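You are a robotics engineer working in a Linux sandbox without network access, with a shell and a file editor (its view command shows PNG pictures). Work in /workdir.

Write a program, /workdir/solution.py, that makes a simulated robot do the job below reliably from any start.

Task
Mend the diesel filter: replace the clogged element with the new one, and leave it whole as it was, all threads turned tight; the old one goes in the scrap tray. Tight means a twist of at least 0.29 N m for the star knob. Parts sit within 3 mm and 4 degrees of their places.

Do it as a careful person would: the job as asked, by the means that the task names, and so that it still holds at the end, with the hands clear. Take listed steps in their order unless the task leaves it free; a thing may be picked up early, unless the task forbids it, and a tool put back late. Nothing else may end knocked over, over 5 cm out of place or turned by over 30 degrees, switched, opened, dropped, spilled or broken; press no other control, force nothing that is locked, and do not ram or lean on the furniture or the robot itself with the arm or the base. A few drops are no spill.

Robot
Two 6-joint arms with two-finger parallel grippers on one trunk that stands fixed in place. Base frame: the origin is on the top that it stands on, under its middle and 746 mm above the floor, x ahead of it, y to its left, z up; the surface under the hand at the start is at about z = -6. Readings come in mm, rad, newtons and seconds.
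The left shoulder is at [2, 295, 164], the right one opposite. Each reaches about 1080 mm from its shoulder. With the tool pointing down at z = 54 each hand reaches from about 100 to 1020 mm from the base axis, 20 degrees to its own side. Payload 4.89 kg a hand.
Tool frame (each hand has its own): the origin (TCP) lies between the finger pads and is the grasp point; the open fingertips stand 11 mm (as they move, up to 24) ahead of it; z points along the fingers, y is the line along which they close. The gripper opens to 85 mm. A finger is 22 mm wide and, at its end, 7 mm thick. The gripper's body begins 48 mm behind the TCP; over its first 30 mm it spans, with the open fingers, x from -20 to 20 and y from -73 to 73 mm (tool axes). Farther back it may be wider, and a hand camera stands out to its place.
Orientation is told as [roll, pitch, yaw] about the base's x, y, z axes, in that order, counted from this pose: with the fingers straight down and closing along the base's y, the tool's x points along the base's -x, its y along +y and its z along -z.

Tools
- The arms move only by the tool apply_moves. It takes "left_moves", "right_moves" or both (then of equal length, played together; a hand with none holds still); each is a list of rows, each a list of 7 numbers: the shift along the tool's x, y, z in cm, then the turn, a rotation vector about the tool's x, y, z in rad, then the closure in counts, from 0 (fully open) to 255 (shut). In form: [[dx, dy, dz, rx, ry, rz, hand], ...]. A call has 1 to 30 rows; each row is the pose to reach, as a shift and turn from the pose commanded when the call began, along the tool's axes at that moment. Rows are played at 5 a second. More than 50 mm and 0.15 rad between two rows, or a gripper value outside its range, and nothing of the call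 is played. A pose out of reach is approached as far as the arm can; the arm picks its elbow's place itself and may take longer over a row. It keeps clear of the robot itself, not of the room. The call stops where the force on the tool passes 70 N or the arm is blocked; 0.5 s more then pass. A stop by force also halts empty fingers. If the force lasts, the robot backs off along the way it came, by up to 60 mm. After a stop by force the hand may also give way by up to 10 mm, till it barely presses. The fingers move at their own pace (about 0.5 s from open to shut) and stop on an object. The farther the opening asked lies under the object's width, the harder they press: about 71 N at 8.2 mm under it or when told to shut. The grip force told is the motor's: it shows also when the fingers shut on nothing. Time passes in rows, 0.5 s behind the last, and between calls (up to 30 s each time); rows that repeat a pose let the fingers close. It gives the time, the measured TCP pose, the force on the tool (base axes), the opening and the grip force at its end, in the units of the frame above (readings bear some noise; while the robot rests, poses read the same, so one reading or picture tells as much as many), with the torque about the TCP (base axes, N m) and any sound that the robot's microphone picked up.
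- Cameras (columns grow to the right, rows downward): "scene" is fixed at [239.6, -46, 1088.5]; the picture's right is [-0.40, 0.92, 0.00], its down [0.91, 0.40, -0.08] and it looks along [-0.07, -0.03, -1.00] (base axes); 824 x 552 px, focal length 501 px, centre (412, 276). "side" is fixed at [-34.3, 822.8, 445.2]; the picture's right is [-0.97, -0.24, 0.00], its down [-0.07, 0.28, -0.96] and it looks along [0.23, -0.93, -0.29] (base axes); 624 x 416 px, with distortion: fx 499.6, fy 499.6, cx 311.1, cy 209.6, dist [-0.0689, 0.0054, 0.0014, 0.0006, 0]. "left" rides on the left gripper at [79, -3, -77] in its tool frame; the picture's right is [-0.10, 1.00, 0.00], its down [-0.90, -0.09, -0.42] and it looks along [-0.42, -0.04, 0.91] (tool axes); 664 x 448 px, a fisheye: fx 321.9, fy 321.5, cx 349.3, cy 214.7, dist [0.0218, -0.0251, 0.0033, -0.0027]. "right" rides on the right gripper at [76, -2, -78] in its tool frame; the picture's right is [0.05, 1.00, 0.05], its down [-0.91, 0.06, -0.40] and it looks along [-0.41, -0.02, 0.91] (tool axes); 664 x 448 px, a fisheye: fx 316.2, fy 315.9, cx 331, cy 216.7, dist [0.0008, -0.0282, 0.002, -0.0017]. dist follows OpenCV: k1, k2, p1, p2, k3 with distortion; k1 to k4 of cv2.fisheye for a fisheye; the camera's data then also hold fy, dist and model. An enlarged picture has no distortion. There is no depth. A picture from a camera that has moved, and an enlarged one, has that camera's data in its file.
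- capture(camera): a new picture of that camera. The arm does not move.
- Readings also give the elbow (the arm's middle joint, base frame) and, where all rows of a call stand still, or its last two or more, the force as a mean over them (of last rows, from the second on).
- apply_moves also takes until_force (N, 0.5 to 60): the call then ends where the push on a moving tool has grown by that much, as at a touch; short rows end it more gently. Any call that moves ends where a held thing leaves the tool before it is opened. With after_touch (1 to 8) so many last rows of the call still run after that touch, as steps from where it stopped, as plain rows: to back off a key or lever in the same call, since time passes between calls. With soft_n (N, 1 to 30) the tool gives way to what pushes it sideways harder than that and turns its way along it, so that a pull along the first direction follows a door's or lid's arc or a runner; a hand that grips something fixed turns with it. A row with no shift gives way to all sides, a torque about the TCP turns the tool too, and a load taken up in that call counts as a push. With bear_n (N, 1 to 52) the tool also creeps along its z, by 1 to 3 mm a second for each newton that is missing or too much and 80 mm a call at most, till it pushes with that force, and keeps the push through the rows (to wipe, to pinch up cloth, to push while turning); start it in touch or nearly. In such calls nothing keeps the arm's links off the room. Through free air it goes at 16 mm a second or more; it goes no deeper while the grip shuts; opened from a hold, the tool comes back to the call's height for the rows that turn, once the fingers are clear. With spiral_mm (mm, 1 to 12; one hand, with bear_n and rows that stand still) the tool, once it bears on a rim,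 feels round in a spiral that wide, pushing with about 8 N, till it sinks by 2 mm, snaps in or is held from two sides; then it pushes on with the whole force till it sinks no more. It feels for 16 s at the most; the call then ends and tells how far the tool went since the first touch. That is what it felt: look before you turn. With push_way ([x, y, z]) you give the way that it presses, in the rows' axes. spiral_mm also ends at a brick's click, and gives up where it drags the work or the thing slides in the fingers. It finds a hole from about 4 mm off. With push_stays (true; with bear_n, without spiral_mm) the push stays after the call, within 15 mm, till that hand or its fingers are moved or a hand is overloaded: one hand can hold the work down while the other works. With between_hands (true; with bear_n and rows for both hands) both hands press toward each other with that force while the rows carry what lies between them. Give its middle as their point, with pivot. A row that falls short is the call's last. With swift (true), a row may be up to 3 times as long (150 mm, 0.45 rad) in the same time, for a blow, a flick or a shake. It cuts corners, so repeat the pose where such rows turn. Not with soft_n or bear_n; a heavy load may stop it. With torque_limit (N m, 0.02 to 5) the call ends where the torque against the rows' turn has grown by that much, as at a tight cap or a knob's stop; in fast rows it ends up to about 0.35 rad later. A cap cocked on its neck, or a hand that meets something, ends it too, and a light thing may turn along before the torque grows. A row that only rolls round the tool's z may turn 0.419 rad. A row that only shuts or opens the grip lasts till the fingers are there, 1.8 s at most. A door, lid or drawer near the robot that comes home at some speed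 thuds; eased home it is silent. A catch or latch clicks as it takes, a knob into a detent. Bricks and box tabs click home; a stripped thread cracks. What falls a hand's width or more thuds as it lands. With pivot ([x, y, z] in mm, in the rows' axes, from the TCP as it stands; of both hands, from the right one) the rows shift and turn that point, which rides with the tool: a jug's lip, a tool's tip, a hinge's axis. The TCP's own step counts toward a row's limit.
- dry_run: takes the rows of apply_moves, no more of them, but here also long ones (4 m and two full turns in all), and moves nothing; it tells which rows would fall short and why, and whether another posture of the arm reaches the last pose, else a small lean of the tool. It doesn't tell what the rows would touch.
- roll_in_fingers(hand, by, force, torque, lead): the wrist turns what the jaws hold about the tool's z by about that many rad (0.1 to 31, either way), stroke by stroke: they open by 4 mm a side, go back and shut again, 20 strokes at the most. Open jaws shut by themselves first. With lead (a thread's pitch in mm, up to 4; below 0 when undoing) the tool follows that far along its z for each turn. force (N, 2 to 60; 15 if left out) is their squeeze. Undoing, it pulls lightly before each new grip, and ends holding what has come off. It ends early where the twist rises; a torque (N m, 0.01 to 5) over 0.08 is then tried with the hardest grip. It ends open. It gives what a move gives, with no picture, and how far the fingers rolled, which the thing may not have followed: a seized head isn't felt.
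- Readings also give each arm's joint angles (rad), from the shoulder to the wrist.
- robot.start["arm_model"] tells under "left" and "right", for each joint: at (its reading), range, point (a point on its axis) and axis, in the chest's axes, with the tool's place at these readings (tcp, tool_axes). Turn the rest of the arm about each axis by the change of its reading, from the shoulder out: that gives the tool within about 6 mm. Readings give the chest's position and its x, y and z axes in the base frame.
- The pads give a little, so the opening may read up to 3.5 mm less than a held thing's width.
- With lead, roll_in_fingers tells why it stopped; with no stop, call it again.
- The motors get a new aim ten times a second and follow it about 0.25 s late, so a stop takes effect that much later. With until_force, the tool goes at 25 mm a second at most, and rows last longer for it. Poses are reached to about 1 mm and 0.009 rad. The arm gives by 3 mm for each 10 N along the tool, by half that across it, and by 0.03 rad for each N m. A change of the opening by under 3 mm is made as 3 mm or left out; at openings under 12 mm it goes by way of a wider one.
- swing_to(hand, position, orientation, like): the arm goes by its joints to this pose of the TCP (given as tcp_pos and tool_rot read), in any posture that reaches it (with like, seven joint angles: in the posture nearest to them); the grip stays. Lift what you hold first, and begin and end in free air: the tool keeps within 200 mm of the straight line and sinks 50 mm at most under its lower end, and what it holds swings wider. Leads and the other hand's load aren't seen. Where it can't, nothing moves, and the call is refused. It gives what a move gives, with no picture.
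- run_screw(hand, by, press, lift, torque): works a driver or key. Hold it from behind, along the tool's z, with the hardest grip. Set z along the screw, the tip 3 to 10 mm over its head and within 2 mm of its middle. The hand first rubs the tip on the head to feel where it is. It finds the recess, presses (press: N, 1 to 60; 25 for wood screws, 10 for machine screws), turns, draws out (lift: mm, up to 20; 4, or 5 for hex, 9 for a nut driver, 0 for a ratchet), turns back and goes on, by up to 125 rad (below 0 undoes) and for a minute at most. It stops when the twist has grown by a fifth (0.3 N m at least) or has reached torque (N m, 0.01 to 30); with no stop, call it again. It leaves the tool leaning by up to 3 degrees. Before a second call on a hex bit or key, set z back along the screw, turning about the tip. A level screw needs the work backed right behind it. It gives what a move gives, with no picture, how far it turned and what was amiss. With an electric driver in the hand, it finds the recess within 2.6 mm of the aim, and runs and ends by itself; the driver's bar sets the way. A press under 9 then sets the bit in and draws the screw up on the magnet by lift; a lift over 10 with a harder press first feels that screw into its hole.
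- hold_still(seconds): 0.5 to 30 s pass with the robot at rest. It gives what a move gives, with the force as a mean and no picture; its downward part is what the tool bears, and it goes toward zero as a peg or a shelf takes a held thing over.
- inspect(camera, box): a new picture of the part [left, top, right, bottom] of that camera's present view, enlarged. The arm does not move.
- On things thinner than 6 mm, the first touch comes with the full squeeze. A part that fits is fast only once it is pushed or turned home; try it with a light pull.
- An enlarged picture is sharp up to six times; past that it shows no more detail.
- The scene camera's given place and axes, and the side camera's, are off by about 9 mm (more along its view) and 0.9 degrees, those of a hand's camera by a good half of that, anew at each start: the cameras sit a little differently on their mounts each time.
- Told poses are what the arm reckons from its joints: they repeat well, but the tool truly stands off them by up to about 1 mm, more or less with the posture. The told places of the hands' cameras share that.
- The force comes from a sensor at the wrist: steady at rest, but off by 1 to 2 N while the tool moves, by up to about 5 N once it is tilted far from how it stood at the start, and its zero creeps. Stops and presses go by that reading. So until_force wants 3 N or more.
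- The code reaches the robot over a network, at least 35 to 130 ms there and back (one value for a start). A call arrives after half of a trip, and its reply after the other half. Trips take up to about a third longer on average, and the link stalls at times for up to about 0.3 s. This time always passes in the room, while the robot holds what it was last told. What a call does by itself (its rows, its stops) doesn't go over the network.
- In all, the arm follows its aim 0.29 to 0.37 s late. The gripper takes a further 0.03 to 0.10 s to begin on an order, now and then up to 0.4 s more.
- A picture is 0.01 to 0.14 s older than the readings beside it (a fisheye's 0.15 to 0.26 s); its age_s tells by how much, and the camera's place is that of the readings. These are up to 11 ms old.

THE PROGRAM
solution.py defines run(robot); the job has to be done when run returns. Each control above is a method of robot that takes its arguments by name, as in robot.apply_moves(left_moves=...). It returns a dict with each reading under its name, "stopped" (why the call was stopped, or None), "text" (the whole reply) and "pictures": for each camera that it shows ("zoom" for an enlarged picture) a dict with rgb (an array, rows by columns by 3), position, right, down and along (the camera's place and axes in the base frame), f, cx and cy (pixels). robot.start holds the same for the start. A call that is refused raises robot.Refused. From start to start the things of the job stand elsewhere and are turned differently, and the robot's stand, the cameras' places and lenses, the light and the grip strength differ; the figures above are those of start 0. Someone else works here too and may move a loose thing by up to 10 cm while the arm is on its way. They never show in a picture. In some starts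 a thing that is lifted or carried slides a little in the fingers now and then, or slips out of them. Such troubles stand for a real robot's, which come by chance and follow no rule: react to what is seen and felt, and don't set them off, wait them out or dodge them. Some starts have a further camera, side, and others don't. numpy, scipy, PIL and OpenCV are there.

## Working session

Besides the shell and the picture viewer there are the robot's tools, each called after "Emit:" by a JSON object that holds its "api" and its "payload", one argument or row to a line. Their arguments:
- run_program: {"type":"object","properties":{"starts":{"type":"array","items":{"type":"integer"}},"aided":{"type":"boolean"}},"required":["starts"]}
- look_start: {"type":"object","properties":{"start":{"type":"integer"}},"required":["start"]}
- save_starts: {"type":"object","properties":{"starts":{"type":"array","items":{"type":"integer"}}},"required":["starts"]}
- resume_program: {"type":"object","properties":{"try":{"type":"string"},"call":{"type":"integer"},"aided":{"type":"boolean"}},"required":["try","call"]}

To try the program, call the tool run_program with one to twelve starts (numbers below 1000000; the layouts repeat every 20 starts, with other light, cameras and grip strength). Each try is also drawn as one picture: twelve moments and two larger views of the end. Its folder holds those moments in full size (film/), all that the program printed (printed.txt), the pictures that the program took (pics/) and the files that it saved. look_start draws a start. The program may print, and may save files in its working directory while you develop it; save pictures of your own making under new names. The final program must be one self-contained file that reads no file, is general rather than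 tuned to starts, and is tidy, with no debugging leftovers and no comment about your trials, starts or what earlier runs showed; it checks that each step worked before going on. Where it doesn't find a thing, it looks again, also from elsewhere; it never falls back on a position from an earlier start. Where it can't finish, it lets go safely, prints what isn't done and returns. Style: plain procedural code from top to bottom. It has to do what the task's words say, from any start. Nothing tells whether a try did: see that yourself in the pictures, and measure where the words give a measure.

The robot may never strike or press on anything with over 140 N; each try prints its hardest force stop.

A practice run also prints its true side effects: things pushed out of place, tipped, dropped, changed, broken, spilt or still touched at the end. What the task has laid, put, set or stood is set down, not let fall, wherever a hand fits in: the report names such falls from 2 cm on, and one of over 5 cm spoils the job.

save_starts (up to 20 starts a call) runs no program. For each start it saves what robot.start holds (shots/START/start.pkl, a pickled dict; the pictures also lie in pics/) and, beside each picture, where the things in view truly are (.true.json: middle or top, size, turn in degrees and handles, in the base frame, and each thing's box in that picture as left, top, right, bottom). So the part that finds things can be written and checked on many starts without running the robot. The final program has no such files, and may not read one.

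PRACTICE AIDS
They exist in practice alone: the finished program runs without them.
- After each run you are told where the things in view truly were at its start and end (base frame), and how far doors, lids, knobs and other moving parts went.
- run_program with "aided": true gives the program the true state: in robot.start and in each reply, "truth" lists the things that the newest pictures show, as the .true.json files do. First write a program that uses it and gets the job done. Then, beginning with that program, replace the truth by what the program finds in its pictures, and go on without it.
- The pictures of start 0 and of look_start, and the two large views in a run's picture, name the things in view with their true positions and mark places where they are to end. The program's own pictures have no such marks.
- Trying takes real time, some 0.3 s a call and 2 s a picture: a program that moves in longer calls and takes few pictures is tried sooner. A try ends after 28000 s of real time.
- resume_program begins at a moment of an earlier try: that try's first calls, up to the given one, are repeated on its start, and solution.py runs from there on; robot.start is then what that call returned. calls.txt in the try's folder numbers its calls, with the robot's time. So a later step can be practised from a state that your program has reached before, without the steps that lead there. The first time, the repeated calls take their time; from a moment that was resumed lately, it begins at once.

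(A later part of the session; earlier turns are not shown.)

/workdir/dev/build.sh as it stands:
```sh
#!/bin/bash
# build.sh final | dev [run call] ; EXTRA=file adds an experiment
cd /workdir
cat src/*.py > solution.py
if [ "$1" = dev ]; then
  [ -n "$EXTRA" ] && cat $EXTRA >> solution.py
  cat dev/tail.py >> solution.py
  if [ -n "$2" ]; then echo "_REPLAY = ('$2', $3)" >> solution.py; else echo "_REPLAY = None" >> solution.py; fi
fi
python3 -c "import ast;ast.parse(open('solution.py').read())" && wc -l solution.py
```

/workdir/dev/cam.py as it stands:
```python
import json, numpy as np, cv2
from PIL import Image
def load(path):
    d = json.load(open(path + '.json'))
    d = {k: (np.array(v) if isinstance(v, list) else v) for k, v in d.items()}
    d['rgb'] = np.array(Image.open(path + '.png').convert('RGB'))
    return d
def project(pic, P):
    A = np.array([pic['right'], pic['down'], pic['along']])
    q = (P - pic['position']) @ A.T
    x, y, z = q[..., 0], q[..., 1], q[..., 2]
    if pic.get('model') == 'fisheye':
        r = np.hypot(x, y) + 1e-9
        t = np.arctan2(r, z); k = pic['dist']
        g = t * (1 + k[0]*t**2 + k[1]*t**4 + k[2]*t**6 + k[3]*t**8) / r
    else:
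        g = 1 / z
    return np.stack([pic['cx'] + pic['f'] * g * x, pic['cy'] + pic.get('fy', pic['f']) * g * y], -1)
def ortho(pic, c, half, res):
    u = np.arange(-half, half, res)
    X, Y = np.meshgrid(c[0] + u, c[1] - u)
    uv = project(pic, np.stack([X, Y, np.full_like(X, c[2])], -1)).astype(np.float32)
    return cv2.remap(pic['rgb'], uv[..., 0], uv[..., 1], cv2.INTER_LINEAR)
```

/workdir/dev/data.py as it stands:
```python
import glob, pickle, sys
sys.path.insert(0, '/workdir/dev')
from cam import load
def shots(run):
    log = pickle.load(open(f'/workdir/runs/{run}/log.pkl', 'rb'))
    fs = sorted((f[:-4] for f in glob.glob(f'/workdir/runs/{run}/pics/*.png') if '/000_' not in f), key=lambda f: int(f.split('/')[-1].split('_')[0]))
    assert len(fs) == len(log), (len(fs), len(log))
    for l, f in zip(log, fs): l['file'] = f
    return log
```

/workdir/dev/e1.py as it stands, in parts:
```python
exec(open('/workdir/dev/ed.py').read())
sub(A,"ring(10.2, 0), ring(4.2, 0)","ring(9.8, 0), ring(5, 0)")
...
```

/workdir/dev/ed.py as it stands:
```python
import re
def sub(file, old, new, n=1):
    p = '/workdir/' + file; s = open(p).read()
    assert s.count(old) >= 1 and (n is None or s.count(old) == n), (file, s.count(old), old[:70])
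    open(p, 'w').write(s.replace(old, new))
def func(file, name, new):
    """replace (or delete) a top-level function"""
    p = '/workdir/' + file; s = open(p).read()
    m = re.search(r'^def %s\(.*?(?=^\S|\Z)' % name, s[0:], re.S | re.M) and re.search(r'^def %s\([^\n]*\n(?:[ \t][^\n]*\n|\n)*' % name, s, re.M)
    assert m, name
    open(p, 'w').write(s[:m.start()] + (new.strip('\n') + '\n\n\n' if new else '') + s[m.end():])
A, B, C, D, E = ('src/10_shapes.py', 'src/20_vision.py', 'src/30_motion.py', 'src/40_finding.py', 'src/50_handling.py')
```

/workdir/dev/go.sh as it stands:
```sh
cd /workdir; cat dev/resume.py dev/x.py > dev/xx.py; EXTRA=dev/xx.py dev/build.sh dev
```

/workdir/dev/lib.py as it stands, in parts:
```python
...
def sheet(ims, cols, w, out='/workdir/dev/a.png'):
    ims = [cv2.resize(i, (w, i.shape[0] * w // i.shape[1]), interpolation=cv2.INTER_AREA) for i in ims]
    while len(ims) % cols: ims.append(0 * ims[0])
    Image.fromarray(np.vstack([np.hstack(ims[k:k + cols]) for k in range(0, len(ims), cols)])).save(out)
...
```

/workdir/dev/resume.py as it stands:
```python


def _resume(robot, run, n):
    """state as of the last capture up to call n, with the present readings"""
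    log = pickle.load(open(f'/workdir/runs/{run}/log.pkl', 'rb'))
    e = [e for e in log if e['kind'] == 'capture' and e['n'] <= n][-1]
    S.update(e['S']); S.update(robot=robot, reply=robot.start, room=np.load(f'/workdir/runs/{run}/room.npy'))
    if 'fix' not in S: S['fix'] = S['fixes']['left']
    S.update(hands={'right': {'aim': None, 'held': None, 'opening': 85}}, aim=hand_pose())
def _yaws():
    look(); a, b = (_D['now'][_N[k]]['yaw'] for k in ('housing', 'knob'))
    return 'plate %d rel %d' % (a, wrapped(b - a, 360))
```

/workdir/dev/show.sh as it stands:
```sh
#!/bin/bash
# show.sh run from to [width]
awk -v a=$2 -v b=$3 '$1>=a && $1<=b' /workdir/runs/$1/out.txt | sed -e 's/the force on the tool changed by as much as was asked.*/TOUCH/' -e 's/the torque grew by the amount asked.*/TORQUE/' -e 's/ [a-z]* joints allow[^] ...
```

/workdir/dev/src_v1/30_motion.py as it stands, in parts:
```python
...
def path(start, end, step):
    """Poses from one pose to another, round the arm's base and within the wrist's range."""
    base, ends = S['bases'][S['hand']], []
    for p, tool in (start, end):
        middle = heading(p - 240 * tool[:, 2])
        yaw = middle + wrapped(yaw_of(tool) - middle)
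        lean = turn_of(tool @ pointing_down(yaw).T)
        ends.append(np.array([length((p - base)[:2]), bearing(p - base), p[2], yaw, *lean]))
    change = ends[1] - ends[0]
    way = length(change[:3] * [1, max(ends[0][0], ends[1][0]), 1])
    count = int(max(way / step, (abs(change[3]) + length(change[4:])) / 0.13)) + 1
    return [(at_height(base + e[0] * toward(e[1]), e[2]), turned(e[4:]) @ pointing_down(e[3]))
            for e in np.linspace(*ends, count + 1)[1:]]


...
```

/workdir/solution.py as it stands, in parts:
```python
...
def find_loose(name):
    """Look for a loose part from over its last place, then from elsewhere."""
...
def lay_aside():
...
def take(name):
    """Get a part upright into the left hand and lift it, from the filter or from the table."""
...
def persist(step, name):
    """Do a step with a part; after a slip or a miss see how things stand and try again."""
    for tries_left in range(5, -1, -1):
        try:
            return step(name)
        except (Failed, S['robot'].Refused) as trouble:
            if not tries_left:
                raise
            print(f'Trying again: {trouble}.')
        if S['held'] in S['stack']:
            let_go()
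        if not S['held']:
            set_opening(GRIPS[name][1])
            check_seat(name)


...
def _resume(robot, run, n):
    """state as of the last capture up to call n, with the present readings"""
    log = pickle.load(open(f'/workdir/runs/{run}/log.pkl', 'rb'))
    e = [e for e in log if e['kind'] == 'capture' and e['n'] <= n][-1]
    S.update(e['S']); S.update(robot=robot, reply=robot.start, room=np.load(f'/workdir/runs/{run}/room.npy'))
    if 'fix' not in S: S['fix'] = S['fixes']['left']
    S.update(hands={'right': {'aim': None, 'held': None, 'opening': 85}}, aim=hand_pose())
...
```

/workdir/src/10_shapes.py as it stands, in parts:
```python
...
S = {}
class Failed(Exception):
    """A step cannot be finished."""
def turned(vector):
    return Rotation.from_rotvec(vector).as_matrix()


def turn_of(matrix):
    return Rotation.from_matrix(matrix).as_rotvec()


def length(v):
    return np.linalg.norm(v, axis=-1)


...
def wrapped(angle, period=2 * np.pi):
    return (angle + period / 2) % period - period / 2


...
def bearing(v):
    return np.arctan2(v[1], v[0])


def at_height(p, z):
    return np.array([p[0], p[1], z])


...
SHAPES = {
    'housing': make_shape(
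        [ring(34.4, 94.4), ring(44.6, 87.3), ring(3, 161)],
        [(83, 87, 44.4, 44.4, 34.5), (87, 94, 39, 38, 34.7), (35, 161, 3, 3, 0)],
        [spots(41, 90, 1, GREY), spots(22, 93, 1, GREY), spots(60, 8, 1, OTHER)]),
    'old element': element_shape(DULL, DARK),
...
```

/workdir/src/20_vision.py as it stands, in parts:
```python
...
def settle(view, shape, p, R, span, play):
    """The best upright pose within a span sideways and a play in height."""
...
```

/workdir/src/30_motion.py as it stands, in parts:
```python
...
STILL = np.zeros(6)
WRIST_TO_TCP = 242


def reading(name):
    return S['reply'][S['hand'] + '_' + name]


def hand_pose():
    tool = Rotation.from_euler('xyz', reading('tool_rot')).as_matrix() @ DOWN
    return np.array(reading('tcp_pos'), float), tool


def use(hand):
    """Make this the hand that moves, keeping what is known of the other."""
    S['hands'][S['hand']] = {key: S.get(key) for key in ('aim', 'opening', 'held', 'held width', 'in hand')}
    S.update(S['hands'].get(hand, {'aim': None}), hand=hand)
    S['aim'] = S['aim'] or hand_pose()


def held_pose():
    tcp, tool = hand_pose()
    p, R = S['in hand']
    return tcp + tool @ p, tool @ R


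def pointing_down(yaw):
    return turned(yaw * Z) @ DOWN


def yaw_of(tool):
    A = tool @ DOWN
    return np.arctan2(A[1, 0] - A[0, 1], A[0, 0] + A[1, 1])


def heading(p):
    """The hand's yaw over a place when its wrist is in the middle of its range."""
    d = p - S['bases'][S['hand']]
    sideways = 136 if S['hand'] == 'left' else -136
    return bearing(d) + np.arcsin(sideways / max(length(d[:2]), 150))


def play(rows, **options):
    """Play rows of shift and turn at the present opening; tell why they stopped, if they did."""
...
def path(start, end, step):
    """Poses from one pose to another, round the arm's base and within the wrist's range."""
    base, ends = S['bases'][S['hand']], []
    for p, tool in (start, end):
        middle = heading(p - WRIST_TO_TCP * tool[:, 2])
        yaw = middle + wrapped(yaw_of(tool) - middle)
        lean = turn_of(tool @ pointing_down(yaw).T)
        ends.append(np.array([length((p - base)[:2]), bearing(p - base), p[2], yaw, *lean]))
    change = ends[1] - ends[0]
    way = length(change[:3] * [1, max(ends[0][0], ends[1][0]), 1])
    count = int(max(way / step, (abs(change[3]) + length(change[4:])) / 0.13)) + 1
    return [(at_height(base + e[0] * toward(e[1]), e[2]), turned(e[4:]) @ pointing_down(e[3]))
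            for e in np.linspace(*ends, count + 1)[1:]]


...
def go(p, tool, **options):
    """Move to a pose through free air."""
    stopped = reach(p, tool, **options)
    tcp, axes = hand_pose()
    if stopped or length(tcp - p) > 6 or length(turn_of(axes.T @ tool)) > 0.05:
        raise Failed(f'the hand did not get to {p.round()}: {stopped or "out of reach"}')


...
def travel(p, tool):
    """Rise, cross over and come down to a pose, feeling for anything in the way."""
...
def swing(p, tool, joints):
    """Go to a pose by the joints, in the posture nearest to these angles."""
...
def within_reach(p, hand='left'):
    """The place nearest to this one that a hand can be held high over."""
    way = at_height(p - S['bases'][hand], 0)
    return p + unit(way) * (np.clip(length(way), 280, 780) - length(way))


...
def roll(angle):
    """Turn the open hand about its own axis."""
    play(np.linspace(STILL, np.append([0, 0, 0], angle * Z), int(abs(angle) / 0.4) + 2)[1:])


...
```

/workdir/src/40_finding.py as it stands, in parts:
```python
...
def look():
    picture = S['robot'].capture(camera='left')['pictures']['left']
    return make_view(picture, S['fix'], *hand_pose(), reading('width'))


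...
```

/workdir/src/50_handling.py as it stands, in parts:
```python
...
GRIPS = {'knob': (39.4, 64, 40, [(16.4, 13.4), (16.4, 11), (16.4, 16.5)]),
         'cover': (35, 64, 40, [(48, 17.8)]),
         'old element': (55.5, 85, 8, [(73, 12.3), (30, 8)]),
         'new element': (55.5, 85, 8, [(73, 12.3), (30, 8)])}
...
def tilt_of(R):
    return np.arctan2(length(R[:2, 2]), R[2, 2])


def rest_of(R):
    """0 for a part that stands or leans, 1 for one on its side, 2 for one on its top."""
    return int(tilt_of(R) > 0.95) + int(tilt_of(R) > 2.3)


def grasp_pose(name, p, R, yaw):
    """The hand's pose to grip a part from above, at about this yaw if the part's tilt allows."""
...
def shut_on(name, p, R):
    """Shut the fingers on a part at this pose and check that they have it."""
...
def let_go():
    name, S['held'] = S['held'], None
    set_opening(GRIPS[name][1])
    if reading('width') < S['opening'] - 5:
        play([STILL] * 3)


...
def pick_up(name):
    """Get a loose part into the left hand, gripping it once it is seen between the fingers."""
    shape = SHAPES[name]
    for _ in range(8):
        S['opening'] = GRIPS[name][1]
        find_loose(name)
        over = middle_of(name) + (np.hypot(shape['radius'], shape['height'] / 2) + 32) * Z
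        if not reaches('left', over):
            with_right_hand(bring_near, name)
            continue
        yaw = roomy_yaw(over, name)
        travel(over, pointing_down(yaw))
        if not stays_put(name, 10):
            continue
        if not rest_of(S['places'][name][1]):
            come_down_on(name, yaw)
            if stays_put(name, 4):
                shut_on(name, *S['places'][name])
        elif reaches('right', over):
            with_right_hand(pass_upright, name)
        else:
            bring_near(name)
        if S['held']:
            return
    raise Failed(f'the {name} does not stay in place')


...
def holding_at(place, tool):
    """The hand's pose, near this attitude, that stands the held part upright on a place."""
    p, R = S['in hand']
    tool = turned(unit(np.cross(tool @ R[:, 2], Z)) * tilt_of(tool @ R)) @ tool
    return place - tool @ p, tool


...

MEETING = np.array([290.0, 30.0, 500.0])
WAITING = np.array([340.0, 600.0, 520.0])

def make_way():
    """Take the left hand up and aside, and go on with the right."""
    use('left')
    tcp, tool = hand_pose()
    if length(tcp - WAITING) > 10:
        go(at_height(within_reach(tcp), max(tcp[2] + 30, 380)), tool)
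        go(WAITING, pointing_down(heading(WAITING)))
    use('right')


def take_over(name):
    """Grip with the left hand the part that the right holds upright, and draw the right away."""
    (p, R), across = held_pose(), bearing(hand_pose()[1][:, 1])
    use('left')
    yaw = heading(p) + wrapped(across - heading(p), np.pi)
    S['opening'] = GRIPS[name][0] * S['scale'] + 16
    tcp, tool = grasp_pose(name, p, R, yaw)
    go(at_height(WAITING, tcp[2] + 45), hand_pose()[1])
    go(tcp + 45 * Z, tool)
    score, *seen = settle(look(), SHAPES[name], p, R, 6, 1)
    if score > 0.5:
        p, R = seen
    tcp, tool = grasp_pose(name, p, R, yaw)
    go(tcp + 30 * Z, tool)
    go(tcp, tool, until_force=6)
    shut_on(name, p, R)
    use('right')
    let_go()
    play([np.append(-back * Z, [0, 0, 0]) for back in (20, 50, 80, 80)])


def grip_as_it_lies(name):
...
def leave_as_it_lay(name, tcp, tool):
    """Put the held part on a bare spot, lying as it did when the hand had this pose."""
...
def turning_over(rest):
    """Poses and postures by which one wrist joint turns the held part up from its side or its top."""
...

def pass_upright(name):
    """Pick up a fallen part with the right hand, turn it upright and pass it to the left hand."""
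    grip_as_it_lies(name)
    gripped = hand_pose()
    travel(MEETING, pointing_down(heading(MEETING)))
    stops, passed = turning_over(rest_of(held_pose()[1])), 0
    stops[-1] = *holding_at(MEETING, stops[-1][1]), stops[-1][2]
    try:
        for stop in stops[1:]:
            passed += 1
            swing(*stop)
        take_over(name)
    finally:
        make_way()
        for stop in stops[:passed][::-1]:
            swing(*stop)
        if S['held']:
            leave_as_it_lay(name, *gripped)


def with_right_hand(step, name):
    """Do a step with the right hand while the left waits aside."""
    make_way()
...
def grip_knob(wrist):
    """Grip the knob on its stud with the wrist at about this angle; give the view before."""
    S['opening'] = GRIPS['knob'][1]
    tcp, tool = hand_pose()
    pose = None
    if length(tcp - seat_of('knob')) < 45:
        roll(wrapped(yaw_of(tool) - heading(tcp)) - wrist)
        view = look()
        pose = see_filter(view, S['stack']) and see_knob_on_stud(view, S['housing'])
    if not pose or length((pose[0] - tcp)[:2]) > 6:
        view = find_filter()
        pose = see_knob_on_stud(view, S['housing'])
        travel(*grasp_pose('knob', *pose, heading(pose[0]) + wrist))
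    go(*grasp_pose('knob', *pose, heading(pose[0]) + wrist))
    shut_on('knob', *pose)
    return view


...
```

Emit:
{"api": "run_program", "payload": {
  "starts": [0],
  "aided": true
}}

```text
start 0: the program ran to its end; ended at 12 s after 6 calls; force stops 0; side effects: none; picture: runs/027_start0/film.png
truly, at the start (base frame, mm): diesel filter housing middle [214.0, -53.0, 75.0], turned -177.0 degrees; element middle [91.0, -223.0, 36.0], turned 20.0 degrees; filter cover middle [214.0, -53.0, 109.0], turned -177.0 degrees; star knob middle [213.0, -54.0, 150.0], turned -124.0 degrees; scrap top [251.0, 182.0, -2.0], turned -93.0 degrees; leaflet middle [516.0, -66.0, 122.0], turned -92.0 degrees; diesel element carton middle [542.0, 360.0, 46.0], turned 138.0 degrees; scrap tray middle [251.0, 182.0, 11.0], turned -93.0 degrees
truly, at the end (base frame, mm): diesel filter housing middle [214.0, -53.0, 75.0], turned -177.0 degrees; element middle [91.0, -223.0, 36.0], turned 20.0 degrees; filter cover middle [214.0, -53.0, 109.0], turned -177.0 degrees; star knob middle [213.0, -54.0, 150.0], turned -124.0 degrees; scrap top [251.0, 182.0, -2.0], turned -93.0 degrees
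CRASH Refused('it found no way there; nothing moved') [('run', 1486), ('swing', 643), ('f', 1530), ('call', 68), ('_answer', 54)]
calls 6 cpu 0
```

```bash
cd /workdir && dev/show.sh 027_start0 0 27 260; cat /tmp/b.txt
```

```text
 1 0 . 2 [466.9,84.6,386.6] [-0.002,0.0,-0.002] F [0.3,0.5,-0.4] Tz -0.01 w 85.1 0.2 
 2 1 . 19 [339.8,600.0,520.3] [0.002,0.0,0.99] F [0.2,0.1,-0.1] Tz 0.0 w 85.1 0.0 
 3 6 . 12 [289.5,29.9,500.0] [0.0,0.002,0.825] F [0.1,-0.4,-0.1] Tz 0.01 w 85.1 0.0 
 4 9 . 0 [0.834,-0.346,0.0,1.822,2.258,1.576,0.005] [289.7,30.3,500.2] [0.0,-0.784,0.826] F [0.3,0.2,-0.1] Tz 0.05 w 85.1 0.1 
 5 11 . 1 [289.8,30.3,500.2] [0.0,-0.784,0.826] F [0.4,0.0,-0.3] Tz 0.07 w 85.1 0.0 
```

```bash
cd /workdir && cat > dev/x.py <<'EOF'
def run(robot):
    start = robot.start
    S.update(robot=robot, reply=start, hand='left', hands={}, opening=85, held=None, fix=np.zeros(7), scale=1.0, table=-6.0, places={},
             bases={hand: np.add(start['chest position'], start['arm_model'][hand]['point'][0]) for hand in ('left', 'right')})
    use('right'); make_way()
    for M in ([290, 30, 500], [340, 80, 500]):
        M = np.array(M, float)
        travel(M, pointing_down(heading(M)))
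        print(robot.robot.dry_run(right_moves=[[0, 0, 0, 0, -a, 0, 0] for a in np.linspace(0.13, 1.7, 13)])['text'][:500])
        for rest in (1, 2):
            stops = turning_over(rest); k = 0
            try:
                for s in stops[1:]: swing(*s); k += 1
            except robot.Refused as e: print(M, rest, k, e)
            for s in stops[:k][::-1]: swing(*s)
EOF
dev/go.sh
```

```text
1579 solution.py
```

Emit:
{"api": "run_program", "payload": {
  "starts": [0],
  "aided": true
}}

```text
start 0: the program ran to its end; ended at 24 s after 18 calls; force stops 0; side effects: none; picture: runs/028_start0/film.png
truly, at the start (base frame, mm): diesel filter housing middle [214.0, -53.0, 75.0], turned -177.0 degrees; element middle [91.0, -223.0, 36.0], turned 20.0 degrees; filter cover middle [214.0, -53.0, 109.0], turned -177.0 degrees; star knob middle [213.0, -54.0, 150.0], turned -124.0 degrees; scrap top [251.0, 182.0, -2.0], turned -93.0 degrees; leaflet middle [516.0, -66.0, 122.0], turned -92.0 degrees; diesel element carton middle [542.0, 360.0, 46.0], turned 138.0 degrees; scrap tray middle [251.0, 182.0, 11.0], turned -93.0 degrees
truly, at the end (base frame, mm): diesel filter housing middle [214.0, -53.0, 75.0], turned -177.0 degrees; element middle [91.0, -223.0, 36.0], turned 20.0 degrees; filter cover middle [214.0, -53.0, 109.0], turned -177.0 degrees; star knob middle [213.0, -54.0, 150.0], turned -124.0 degrees; scrap top [251.0, 182.0, -2.0], turned -93.0 degrees
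every row is in reach
[290.  30. 500.] 1 1 it found no way there; nothing moved
[290.  30. 500.] 2 0 it found no way there; nothing moved
every row is in reach
[340.  80. 500.] 1 1 it found no way there; nothing moved
[340.  80. 500.] 2 0 it found no way there; nothing moved
calls 16 cpu 0
```

```bash
cd /workdir && dev/show.sh 028_start0 0 77 120 | grep "\. 0 "; cat /tmp/b.txt
```

```text
 4 9 . 0 [0.834,-0.346,0.0,1.822,2.26,1.58,0.005] [289.9,29.7,499.8] [-0.003,-0.784,0.828] F [0.2,0.4,-0.5] Tz 0.03 w 85
 7 12 . 0 [0.829,0.063,0.0,1.103,1.166,1.567,0.005] [289.7,29.8,500.4] [0.003,0.0,0.824] F [0.1,0.1,0.0] Tz 0.02 w 85.1 
 11 17 . 0 [0.824,-0.18,0.0,1.703,2.304,1.573,-0.002] [339.8,79.7,498.6] [-0.003,-0.78,0.827] F [0.5,0.1,-0.5] Tz 0.08 w
 14 21 . 0 [0.826,0.237,0.0,0.902,1.141,1.574,0.0] [339.3,79.6,499.1] [-0.003,-0.002,0.826] F [0.1,0.0,0.4] Tz 0.02 w 85
```

```bash
cd /workdir && cat /tmp/b.txt; cat > /tmp/e.py <<'EOF'
exec(open('/workdir/dev/ed.py').read())
sub(E, "MEETING = np.array([290.0, 30.0, 500.0])\n", """# Where the right hand turns a part up from its side or its top, and by how much it pitches.
MEETINGS = {1: (np.array([290.0, 30.0, 500.0]), -np.pi / 2), 2: (np.array([230.0, -60.0, 520.0]), np.pi)}
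""")
sub(C, "WRIST_TO_TCP = 242\n", "")
sub(C, "p - WRIST_TO_TCP * tool[:, 2]", "p - 240 * tool[:, 2]")
func(C, 'swing', '')
func(C, 'roll', '''
def swivel(turn, step):
    """Turn the hand about its own axes by a step a row; tell why it stopped, if it did."""
    return play(np.linspace(STILL, np.append([0, 0, 0], turn), int(length(turn) / step) + 2)[1:])
''')
sub(E, "roll(wrapped(yaw_of(tool) - heading(tcp)) - wrist)", "swivel((wrapped(yaw_of(tool) - heading(tcp)) - wrist) * Z, 0.4)")
func(E, 'turning_over', '')
sub(E, "    play([np.append(-back * Z, [0, 0, 0]) for back in (20, 50, 80, 80)])\n", "")
sub(E, "that the right holds upright, and draw the right away.", "that the right holds upright, and open the right.")
sub(E, "        go(at_height(within_reach(tcp), max(tcp[2] + 30, 380)), tool)\n        go(WAITING,", "        go(at_height(within_reach(tcp), max(tcp[2] + 50, 380)), tool)\n        go(WAITING,")
sub(E, "WAITING = np.array([340.0, 600.0, 520.0])", "WAITING = np.array([340.0, 600.0, 600.0])")
func(E, 'pass_upright', '''
def pass_upright(name):
    """Pick up a fallen part with the right hand, turn it upright and pass it to the left hand."""
    grip_as_it_lies(name)
    gripped = hand_pose()
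    meeting, pitch = MEETINGS[rest_of(held_pose()[1])]
    down = pointing_down(heading(meeting))
    halfway = down @ turned(pitch / 2 * Y)
    travel(meeting, down)
    try:
        for tool in (halfway, holding_at(meeting, down @ turned(pitch * Y))[1]):
            swivel(turn_of(S['aim'][1].T @ tool), 0.12)
        if tilt_of(held_pose()[1]) > 0.2:
            raise Failed(f'the right hand does not turn the {name} upright')
        take_over(name)
    finally:
        make_way()
        for tool in (halfway, down):
            swivel(turn_of(S['aim'][1].T @ tool), 0.12)
        if S['held']:
            leave_as_it_lay(name, *gripped)
''')
EOF
python3 /tmp/e.py; cat > dev/x.py <<'EOF'
def run(robot):
    start = robot.start
    S.update(robot=robot, reply=start, hand='left', hands={}, opening=85, held=None, fix=np.zeros(7), scale=1.0, table=-6.0, places={},
             bases={hand: np.add(start['chest position'], start['arm_model'][hand]['point'][0]) for hand in ('left', 'right')})
    use('right'); make_way()
    for rest in (1, 2):
        meeting, pitch = MEETINGS[rest]
        down = pointing_down(heading(meeting)); halfway = down @ turned(pitch / 2 * Y)
        travel(meeting, down)
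        for tool in (halfway, down @ turned(pitch * Y)):
            swivel(turn_of(S['aim'][1].T @ tool), 0.12); print(reading('joint angles'))
        tcp, tool = hand_pose(); across = bearing(tool[:, 1])
        use('left'); p = tcp + 50 * Z
        go(p + 35 * Z, pointing_down(heading(p) + wrapped(across - heading(p), np.pi))); go(p, hand_pose()[1])
        robot.robot.capture(camera='side'); robot.robot.capture(camera='scene')
        make_way()
        for tool in (halfway, down):
            swivel(turn_of(S['aim'][1].T @ tool), 0.12)
EOF
dev/go.sh
```

```text
1561 solution.py
```

Emit:
{"api": "run_program", "payload": {
  "starts": [0],
  "aided": true
}}

```text
start 0: the program ran to its end; ended at 63 s after 26 calls; force stops 0; side effects: none; picture: runs/029_start0/film.png
truly, at the start (base frame, mm): diesel filter housing middle [214.0, -53.0, 75.0], turned -177.0 degrees; element middle [91.0, -223.0, 36.0], turned 20.0 degrees; filter cover middle [214.0, -53.0, 109.0], turned -177.0 degrees; star knob middle [213.0, -54.0, 150.0], turned -124.0 degrees; scrap top [251.0, 182.0, -2.0], turned -93.0 degrees; leaflet middle [516.0, -66.0, 122.0], turned -92.0 degrees; diesel element carton middle [542.0, 360.0, 46.0], turned 138.0 degrees; scrap tray middle [251.0, 182.0, 11.0], turned -93.0 degrees
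truly, at the end (base frame, mm): diesel filter housing middle [214.0, -53.0, 75.0], turned -177.0 degrees; element middle [91.0, -223.0, 36.0], turned 20.0 degrees; filter cover middle [214.0, -53.0, 109.0], turned -177.0 degrees; star knob middle [213.0, -54.0, 150.0], turned -124.0 degrees; scrap top [251.0, 182.0, -2.0], turned -93.0 degrees
[0.831, -0.347, 0.0, 1.824, 2.264, 1.574, 0.002]
[0.833, -0.251, 0.0, 2.285, 3.604, 1.578, -0.003]
[0.785, 0.597, 0.0, 0.705, -0.269, 1.569, 0.003]
[0.785, 0.457, 0.0, 1.864, -0.82, 1.571, -0.007]
calls 22 cpu 0
```

```bash
cd /workdir && dev/show.sh 029_start0 0 77 220; cat /tmp/b.txt; ls runs/029_start0/pics/*.png
```

```text
 1 0 . 3 [466.5,84.7,406.9] [-0.002,0.0,-0.002] F [0.5,0.3,-0.3] Tz -0.01 w 85.1 0.2 
 2 1 . 19 [339.8,600.0,600.5] [0.004,0.002,0.99] F [0.7,-0.2,-0.3] Tz 0.0 w 85.1 0.0 
 3 6 . 12 [289.4,30.2,500.1] [0.002,0.002,0.827] F [0.3,-0.3,0.0] Tz 0.01 w 85.1 0.0 
 4 9 . 7 [290.3,30.1,500.8] [-0.002,-0.787,0.827] F [0.1,0.3,-0.3] Tz 0.03 w 85.1 0.0 
 5 11 . 7 [290.2,29.7,500.3] [-1.119,-1.567,1.946] F [0.5,0.1,-1.0] Tz 0.11 w 85.1 0.0 
 6 14 . 20 [291.1,29.3,585.5] [0.002,-0.002,-0.747] F [0.6,0.6,0.1] Tz 0.01 w 85.1 0.1 
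 7 18 . 2 [290.7,30.0,550.6] [0.0,-0.002,-0.747] F [0.5,0.1,0.6] Tz 0.02 w 85.1 0.0 
 8 20 . 3 [290.4,30.0,600.5] [0.0,-0.002,-0.747] F [-0.1,0.6,-0.5] Tz -0.02 w 85.1 0.1 
 9 21 . 20 [339.2,599.7,600.2] [-0.005,-0.004,0.993] F [0.3,-0.6,0.0] Tz 0.0 w 85.1 0.1 
 10 26 . 7 [289.9,29.6,500.9] [0.0,-0.785,0.826] F [0.1,0.0,-0.4] Tz 0.05 w 85.1 0.1 
 11 28 . 7 [289.5,30.4,500.4] [0.004,-0.003,0.824] F [-0.1,0.0,0.2] Tz 0.01 w 85.1 0.0 
 12 31 . 4 [229.8,-60.1,520.0] [-0.002,0.0,0.78] F [0.8,0.4,0.1] Tz 0.02 w 85.1 0.1 
 13 32 . 14 [230.1,-59.9,519.7] [-1.587,1.567,-0.803] F [0.3,-0.2,-1.0] Tz -0.06 w 85.1 0.0 
 14 36 . 14 [229.9,-60.3,519.8] [3.142,0.0,-2.361] F [0.8,0.0,-2.1] Tz 0.05 w 85.1 0.1 
 15 40 . 24 [262.5,-39.5,604.7] [0.0,0.002,-0.716] F [0.8,0.6,-0.2] Tz 0.0 w 85.1 0.1 
 16 45 . 2 [230.3,-60.6,604.4] [0.0,0.002,-0.791] F [0.4,0.0,0.2] Tz 0.01 w 85.1 0.0 
 17 46 . 2 [230.2,-59.8,569.7] [-0.002,0.002,-0.791] F [0.5,0.4,0.3] Tz 0.01 w 85.1 0.1 
 18 48 . 3 [230.3,-60.7,620.2] [-0.002,0.002,-0.791] F [-0.3,0.1,0.1] Tz -0.01 w 85.1 0.1 
 19 49 . 24 [358.3,582.4,601.0] [-0.002,0.002,0.92] F [0.3,0.2,0.4] Tz 0.01 w 85.1 0.0 
 20 55 . 2 [340.0,599.9,600.4] [-0.002,0.0,0.995] F [0.8,-0.1,0.2] Tz 0.0 w 85.1 0.0 
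 21 56 . 14 [230.0,-59.2,520.1] [-0.178,1.569,0.604] F [0.8,-0.4,-0.8] Tz -0.14 w 85.1 0.1 
 22 60 . 14 [229.6,-60.5,520.4] [0.0,0.002,0.782] F [0.1,-0.3,-0.1] Tz 0.01 w 85.1 0.0 
runs/029_start0/pics/000_left.png
runs/029_start0/pics/000_right.png
runs/029_start0/pics/000_scene.png
runs/029_start0/pics/000_side.png
runs/029_start0/pics/011_side.png
runs/029_start0/pics/012_scene.png
runs/029_start0/pics/027_side.png
runs/029_start0/pics/028_scene.png
```

```bash
cd /workdir && python3 - <<'EOF'
exec(open('/workdir/dev/lib.py').read())
sheet([cv2.resize(np.array(Image.open(f'/workdir/runs/029_start0/pics/{n}.png').convert('RGB')),(600,400)) for n in ('011_side','012_scene','027_side','028_scene')],2,520)
EOF
pgrep -af t13; cat /tmp/b.txt
```

```text
5327 timeout 1500 python3 dev/t13.py 012* new element,old element,cover b.png
```

View /workdir/dev/a.png

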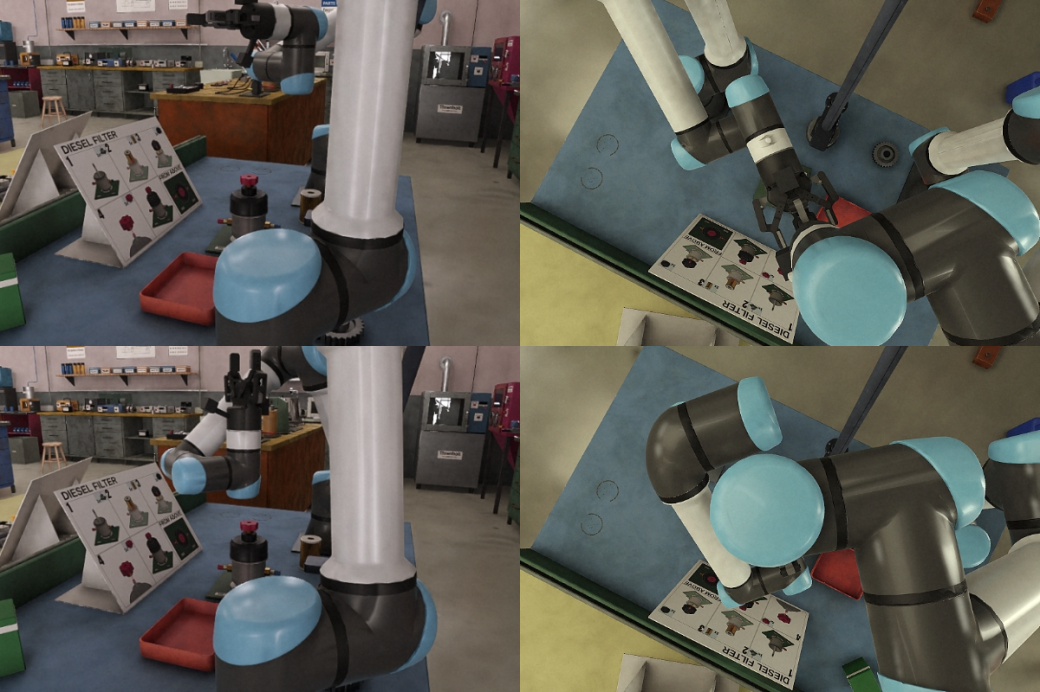

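```bash
cd /workdir && python3 - <<'EOF'
import json,glob
P=[json.load(open(f))['position'] for f in glob.glob('shots/*/pics/000_scene.json')+glob.glob('runs/01[012]*/pics/000_scene.json')]
print(len(P),sorted(P,key=lambda p:p[2])[:6])
EOF
cat > dev/x.py <<'EOF'
def run(robot):
    _resume(robot, '020_start31', 22)
    S['stack'] = ['old element', 'cover']; S['knob hue'] = 0.05
    persist(lambda n: (take(n), lay_aside(), find_loose(n)), 'knob')
EOF
dev/go.sh; sed -i 's/for tries_left in range(5, -1, -1)/for tries_left in range(2, -1, -1)/' solution.py
```

```text
44 [[-104.5, -16.0, 824.4], [-92.7, -10.0, 832.1], [162.0, 296.4, 980.4], [105.7, 60.2, 983.3], [8.5, -148.6, 987.4], [17.6, -80.7, 991.2]]
1547 solution.py
```

Emit:
{"api": "resume_program", "payload": {
  "try": "020_start31",
  "call": 164,
  "aided": true
}}

```text
start 31: the program ran to its end; ended at 490 s after 48 calls; force stops 0; side effects: none; picture: runs/030_start31/film.png
truly, at the start (base frame, mm): diesel filter housing middle [376.0, -68.0, 80.0], turned -94.0 degrees; element middle [233.0, -273.0, 40.0], turned -27.0 degrees; filter cover middle [376.0, -68.0, 115.0], turned -94.0 degrees; star knob middle [376.0, -67.0, 157.0], turned 72.0 degrees; scrap top [331.0, 209.0, 0.0], turned -84.0 degrees; leaflet middle [590.0, -52.0, 139.0], turned -95.0 degrees; scrap tray middle [331.0, 209.0, 15.0], turned -84.0 degrees
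truly, at the end (base frame, mm): diesel filter housing middle [377.0, -71.0, 80.0], turned -94.0 degrees; element middle [369.0, -279.0, 40.0], turned 19.0 degrees; filter cover middle [377.0, -71.0, 115.0], turned -94.0 degrees; star knob middle [170.0, 61.0, 8.0], turned -26.0 degrees; scrap top [331.0, 209.0, 0.0], turned -84.0 degrees; timing gear middle [99.0, 269.0, 9.0], turned -79.0 degrees; scrap tray middle [331.0, 209.0, 15.0], turned -84.0 degrees; leaflet middle [590.0, -52.0, 139.0], turned -95.0 degrees
calls 48 cpu 4
```

```bash
cd /workdir && dev/show.sh 030_start31 14 60 200 | grep -v "= search"; cat /tmp/b.txt
```

```text
 14 403 . 2 {'uf': 6} [170.3,58.3,19.7] [0.019,-0.009,0.895] F [-0.3,-0.3,0.5] Tz -0.01 w 64.4 0.1 
 15 406 . 1 [170.3,59.1,20.0] [0.019,-0.01,0.895] F [-0.3,0.3,2.5] Tz -0.01 w 41.2 69.7 
 16 407 . 11 [170.1,58.5,217.2] [0.019,-0.01,0.895] F [-0.2,0.1,-0.6] Tz 0.01 w 41.2 69.6 
 17 410 . 10 [230.7,-60.0,519.8] [0.002,0.003,0.78] F [-0.1,0.0,-0.2] Tz -0.02 w 40.4 70.3 
 18 413 . 14 [231.2,-59.1,520.4] [0.578,1.565,1.362] F [0.9,-0.1,-0.8] Tz -0.07 w 40.4 69.8 
 19 416 . 14 [230.4,-59.7,519.9] [-3.14,-0.002,-2.36] F [-1.9,-3.4,-0.2] Tz 0.05 w 40.4 69.6 
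 19 420 > take_over knob
 20 420 . 2 [340.0,600.4,595.0] [-0.005,0.003,0.993] F [1.6,0.6,-0.7] Tz 0.02 w 57.6 0.1 
 21 421 . 24 [262.9,-37.6,595.9] [-0.002,-0.005,-0.499] F [0.4,0.8,-0.5] Tz 0.01 w 57.6 0.1 
 22 427 . 2 [230.9,-58.4,595.9] [-0.007,-0.003,-0.569] F [0.7,0.2,-1.1] Tz 0.02 w 57.6 0.1 
 24 428 . 2 [228.7,-62.3,579.8] [-0.007,0.0,-0.607] F [1.0,0.5,-0.5] Tz 0.01 w 57.6 0.1 
 25 429 . 2 {'uf': 6} [228.6,-62.9,549.8] [-0.007,-0.002,-0.607] F [1.0,0.9,-0.9] Tz 0.02 w 57.6 0.1 
 26 431 . 1 [227.9,-63.8,550.2] [-0.007,-0.004,-0.608] F [-1.2,-2.0,-0.2] Tz 0.01 w 41.6 69.1 
 27 433 . 1 [230.8,-60.4,519.6] [-3.138,0.0,-2.36] F [-2.2,-3.6,-0.2] Tz 0.05 w 64.0 0.1 
 28 434 . 3 [228.7,-63.2,599.9] [0.0,-0.003,-0.607] F [0.9,0.5,-1.9] Tz 0.0 w 41.6 69.6 
 29 436 . 24 [359.3,581.7,600.3] [0.002,0.0,0.925] F [1.3,0.7,-1.1] Tz 0.0 w 38.0 67.3 
 30 441 . 2 [340.2,600.0,600.8] [0.002,0.0,0.988] F [0.9,-0.3,-1.0] Tz 0.01 w 38.0 66.3 
 31 442 . 14 [230.6,-59.4,520.3] [3.11,1.569,-2.388] F [1.3,0.5,-0.8] Tz -0.05 w 64.0 0.1 
 32 446 . 14 [230.5,-60.2,520.0] [0.003,0.003,0.784] F [0.0,0.4,0.2] Tz -0.01 w 64.0 0.0 
 32 450 > park
 33 450 . 5 [230.7,-60.0,399.9] [0.003,0.002,0.784] F [-0.2,-0.2,0.8] Tz 0.01 w 64.0 0.1 
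 34 451 . 24 [408.4,-705.0,400.0] [-0.004,0.005,-0.993] F [0.3,-0.1,0.2] Tz 0.0 w 64.0 0.1 
 35 457 . 23 [-315.4,-750.0,399.4] [0.0,0.0,-2.693] F [-0.2,-0.1,0.3] Tz 0.02 w 64.0 0.0 
 35 462 > lay_aside
 35 462 = free_spot [170. 60. -4.82]
 36 462 . 21 [201.4,20.4,420.4] [0.0,0.002,-0.906] F [1.7,0.6,-1.2] Tz 0.01 w 38.0 66.7 
 37 467 . 6 [201.2,20.8,234.7] [0.0,0.0,-0.906] F [1.2,-0.4,-1.0] Tz 0.03 w 38.0 66.5 
 38 469 = is_bare True
 38 469 > set_down
 39 469 . 3 [170.7,59.9,224.6] [-0.002,-0.002,-0.906] F [1.1,0.2,-0.8] Tz 0.01 w 38.0 66.4 
 40 471 . 5 {'uf': 8} [170.2,60.2,71.8] [-0.002,-0.002,-0.906] F [1.1,0.6,-1.0] Tz 0.01 w 38.0 66.2 
 41 478 = see_held knob True [-15.25 0.5 30.43] lean [ 2.76 -1.13] err [-1.07 0.42 -1.4 ] 3
 42 478 . 2 [162.6,71.0,66.2] [-0.019,0.045,-0.906] F [1.3,0.6,-0.1] Tz 0.03 w 38.0 66.2 
 43 480 . 2 {'uf': 5} [162.0,70.8,41.5] [-0.019,0.045,-0.906] F [0.5,-0.2,-0.2] Tz 0.02 w 38.0 66.5 
 44 482 . 13 {'uf': 5} [161.8,71.1,27.2] [-0.019,0.045,-0.906] F [1.3,-0.5,0.3] Tz 0.02 w 37.6 66.2 row 10: TOUCH
 44 485 = lower_onto True gap 0.9
 45 485 . 1 [161.8,71.2,27.1] [-0.019,0.045,-0.906] F [0.8,-0.2,-0.5] Tz 0.01 w 64.0 0.0 
 46 486 . 11 [161.8,71.0,217.2] [-0.019,0.045,-0.906] F [0.5,0.8,-1.0] Tz 0.0 w 64.0 0.1 
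 46 489 > find_loose knob
 47 489 . 2 [170.1,59.8,227.4] [0.0,0.0,-0.906] F [0.8,1.1,-0.6] Tz 0.01 w 64.0 0.1 
 48 490 = see_loose knob True [170.3 59.96 -4.78] [0. 0. 1.] err [ 0.3 -1.04 -0.32] 0
```

```bash
cd /workdir && cat > /tmp/e.py <<'EOF'
exec(open('/workdir/dev/ed.py').read())
func(E, 'take_over', '''
def take_over(name):
    """Grip with the left hand the part that the right holds upright, and open the right."""
    (p, R), across = held_pose(), bearing(hand_pose()[1][:, 1])
    use('left')
    yaw = heading(p) + wrapped(across - heading(p), np.pi)
    S['opening'] = GRIPS[name][0] * S['scale'] + 16
    for height in (40, 0):
        tcp, tool = grasp_pose(name, p, R, yaw)
        go(tcp + height * Z, tool, **({} if height else {'until_force': 6}))
        score, *seen = settle(look(), SHAPES[name], p, R, 8, 1)
        if score > 0.5:
            p, R = seen
        tcp, tool = grasp_pose(name, p, R, yaw_of(tool))
        go(tcp + height * Z, tool)
    shut_on(name, p, R)
    use('right')
    let_go()
''')
EOF
python3 /tmp/e.py; dev/build.sh dev; cat /tmp/b.txt
```

```text
1530 solution.py
0.9 f old element 012_start42 5 [109. 160.  42.] 0
0.86 u old element 012_start42 5 [118. 165.  35.] 0
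0.85 f old element 012_start31 7 [603. 331.  46.] 0
0.85 f cover 012_start42 7 [51. -1. 91.] 65
0.85 f old element 012_start60 7 [522. 345.  21.] 0
0.84 f old element 012_start37 5 [ 14. -26.  62.] 29
0.83 f old element 012_start38 7 [341.  17. 167.] 125
0.82 f old element 012_start35 5 [146. 343.  83.] 52
0.82 f cover 012_start35 7 [35. -1. 59.] 35
0.82 f old element 012_start47 5 [  5. -33.  45.] 1
0.82 f old element 012_start61 7 [402. 330.  19.] -1
0.81 f old element 012_start39 5 [ -5. -46.  28.] 2
```

Emit:
{"api": "run_program", "payload": {
  "starts": [64,65,66,68,69,70],
  "aided": true
}}

```text
start 64: the program ran to its end; ended at 683 s after 335 calls; force stops 0; side effects: none; picture: runs/031_start64/film.png
truly, at the start (base frame, mm): diesel filter housing middle [283.0, -88.0, 81.0], turned -59.0 degrees; element middle [315.0, -289.0, 42.0], turned 142.0 degrees; filter cover middle [283.0, -88.0, 116.0], turned -59.0 degrees; star knob middle [284.0, -89.0, 157.0], turned -59.0 degrees; scrap top [329.0, 139.0, 3.0], turned -90.0 degrees; diesel element carton middle [524.0, 275.0, 48.0], turned 156.0 degrees; leaflet middle [581.0, -175.0, 137.0], turned -98.0 degrees; scrap tray middle [329.0, 139.0, 17.0], turned -90.0 degrees
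truly, at the end (base frame, mm): diesel filter housing middle [285.0, -89.0, 81.0], turned -59.0 degrees; element middle [285.0, -89.0, 77.0], turned 150.0 degrees; filter cover middle [285.0, -90.0, 116.0], turned -48.0 degrees; star knob middle [284.0, -90.0, 157.0], turned -146.0 degrees; clogged element middle [330.0, 140.0, 46.0], turned 67.0 degrees; scrap top [329.0, 139.0, 3.0], turned -90.0 degrees; leaflet middle [581.0, -175.0, 137.0], turned -98.0 degrees; scrap tray middle [329.0, 139.0, 17.0], turned -90.0 degrees
The element is replaced and the knob is tight.
calls 335 cpu 19

start 65: the program ran to its end; ended at 568 s after 280 calls; force stops 0; side effects: none; picture: runs/031_start65/film.png
truly, at the start (base frame, mm): diesel filter housing middle [330.0, -62.0, 78.0], turned -88.0 degrees; element middle [199.0, -202.0, 38.0], turned 139.0 degrees; filter cover middle [330.0, -62.0, 113.0], turned -88.0 degrees; star knob middle [329.0, -62.0, 156.0], turned 125.0 degrees; scrap top [305.0, 215.0, -1.0], turned -86.0 degrees; leaflet middle [534.0, 118.0, 126.0], turned -78.0 degrees; diesel element carton middle [554.0, 442.0, 48.0], turned 180.0 degrees
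truly, at the end (base frame, mm): diesel filter housing middle [331.0, -63.0, 78.0], turned -93.0 degrees; element middle [332.0, -63.0, 73.0], turned 164.0 degrees; filter cover middle [331.0, -63.0, 113.0], turned -94.0 degrees; star knob middle [331.0, -64.0, 154.0], turned -128.0 degrees; clogged element middle [307.0, 215.0, 42.0], turned -45.0 degrees; scrap top [305.0, 215.0, -1.0], turned -86.0 degrees; leaflet middle [534.0, 118.0, 126.0], turned -78.0 degrees; scrap tray middle [305.0, 215.0, 13.0], turned -86.0 degrees
The element is replaced and the knob is tight.
calls 280 cpu 18

start 66: the program ran to its end; ended at 683 s after 345 calls; force stops 0; side effects: none; picture: runs/031_start66/film.png
truly, at the start (base frame, mm): diesel filter housing middle [339.0, -34.0, 82.0], turned -92.0 degrees; element middle [449.0, -211.0, 42.0], turned 64.0 degrees; filter cover middle [339.0, -34.0, 117.0], turned -92.0 degrees; star knob middle [339.0, -35.0, 159.0], turned -92.0 degrees; scrap top [376.0, 226.0, 2.0], turned -94.0 degrees; leaflet middle [653.0, 19.0, 141.0], turned -92.0 degrees; scrap tray middle [376.0, 226.0, 17.0], turned -94.0 degrees; diesel element carton middle [585.0, 356.0, 46.0], turned -128.0 degrees
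truly, at the end (base frame, mm): diesel filter housing middle [353.0, -41.0, 82.0], turned -96.0 degrees; element middle [353.0, -41.0, 77.0], turned 42.0 degrees; filter cover middle [354.0, -42.0, 117.0], turned -94.0 degrees; star knob middle [353.0, -42.0, 159.0], turned -106.0 degrees; clogged element middle [376.0, 227.0, 46.0], turned 22.0 degrees; scrap top [376.0, 226.0, 2.0], turned -94.0 degrees; leaflet middle [653.0, 19.0, 141.0], turned -92.0 degrees; scrap tray middle [376.0, 226.0, 17.0], turned -94.0 degrees
The element is replaced and the knob is tight.
calls 345 cpu 21

start 68: the program ran to its end; ended at 880 s after 386 calls; force stops 0; side effects: none; picture: runs/031_start68/film.png
truly, at the start (base frame, mm): diesel filter housing middle [295.0, -77.0, 77.0], turned -115.0 degrees; element middle [251.0, -386.0, 37.0], turned -166.0 degrees; filter cover middle [295.0, -77.0, 112.0], turned -115.0 degrees; star knob middle [295.0, -78.0, 154.0], turned -115.0 degrees; scrap top [257.0, 184.0, -3.0], turned -73.0 degrees; leaflet middle [534.0, 92.0, 131.0], turned -90.0 degrees; fuse chart middle [856.0, -55.0, 136.0], turned 97.0 degrees
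truly, at the end (base frame, mm): diesel filter housing middle [290.0, -78.0, 77.0], turned -118.0 degrees; element middle [290.0, -79.0, 72.0], turned -45.0 degrees; filter cover middle [290.0, -78.0, 112.0], turned -118.0 degrees; star knob middle [289.0, -78.0, 154.0], turned 145.0 degrees; clogged element middle [258.0, 184.0, 41.0], turned -136.0 degrees; scrap top [257.0, 184.0, -3.0], turned -73.0 degrees; leaflet middle [534.0, 92.0, 131.0], turned -90.0 degrees; scrap tray middle [257.0, 184.0, 11.0], turned -73.0 degrees
Trying again: the hand did not get to [ 261. -472.  112.]: out of reach.
Trying again: the hand did not get to [ 261. -473.  112.]: out of reach.
Trying again: the hand did not get to [ 262. -473.  112.]: out of reach.
The element is replaced and the knob is tight.
calls 386 cpu 22

start 69: the program ran to its end; ended at 702 s after 344 calls; force stops 0; side effects: none; picture: runs/031_start69/film.png
truly, at the start (base frame, mm): diesel filter housing middle [260.0, -42.0, 72.0], turned -73.0 degrees; element middle [189.0, -221.0, 34.0], turned 90.0 degrees; filter cover middle [260.0, -42.0, 105.0], turned -73.0 degrees; star knob middle [260.0, -43.0, 145.0], turned -73.0 degrees; scrap top [242.0, 262.0, -4.0], turned -74.0 degrees; leaflet middle [466.0, 198.0, 122.0], turned -81.0 degrees; diesel element carton middle [440.0, 483.0, 43.0], turned -136.0 degrees
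truly, at the end (base frame, mm): diesel filter housing middle [260.0, -35.0, 72.0], turned -78.0 degrees; element middle [260.0, -34.0, 68.0], turned 116.0 degrees; filter cover middle [260.0, -34.0, 105.0], turned -79.0 degrees; star knob middle [261.0, -35.0, 145.0], turned -36.0 degrees; clogged element middle [242.0, 262.0, 38.0], turned 72.0 degrees; scrap top [242.0, 262.0, -4.0], turned -74.0 degrees; leaflet middle [466.0, 198.0, 122.0], turned -81.0 degrees; scrap tray middle [242.0, 262.0, 10.0], turned -74.0 degrees
The element is replaced and the knob is tight.
calls 344 cpu 20

start 70: the program ran to its end; ended at 562 s after 299 calls; force stops 0; side effects: none; picture: runs/031_start70/film.png
truly, at the start (base frame, mm): diesel filter housing middle [328.0, 10.0, 79.0], turned -27.0 degrees; element middle [398.0, -238.0, 41.0], turned 108.0 degrees; filter cover middle [328.0, 10.0, 112.0], turned -27.0 degrees; star knob middle [329.0, 11.0, 153.0], turned 28.0 degrees; scrap top [327.0, 245.0, 3.0], turned -106.0 degrees; leaflet middle [610.0, -2.0, 124.0], turned -100.0 degrees; diesel element carton middle [616.0, 381.0, 46.0], turned 153.0 degrees; scrap tray middle [327.0, 245.0, 17.0], turned -106.0 degrees
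truly, at the end (base frame, mm): diesel filter housing middle [316.0, 4.0, 79.0], turned -44.0 degrees; element middle [315.0, 4.0, 74.0], turned 104.0 degrees; filter cover middle [316.0, 3.0, 112.0], turned -46.0 degrees; star knob middle [316.0, 3.0, 152.0], turned -40.0 degrees; clogged element middle [328.0, 245.0, 45.0], turned 77.0 degrees; scrap top [327.0, 245.0, 3.0], turned -106.0 degrees; leaflet middle [610.0, -2.0, 124.0], turned -100.0 degrees; scrap tray middle [327.0, 245.0, 17.0], turned -106.0 degrees; timing gear middle [123.0, 232.0, 12.0], turned -108.0 degrees
The element is replaced and the knob is tight.
calls 299 cpu 19
```

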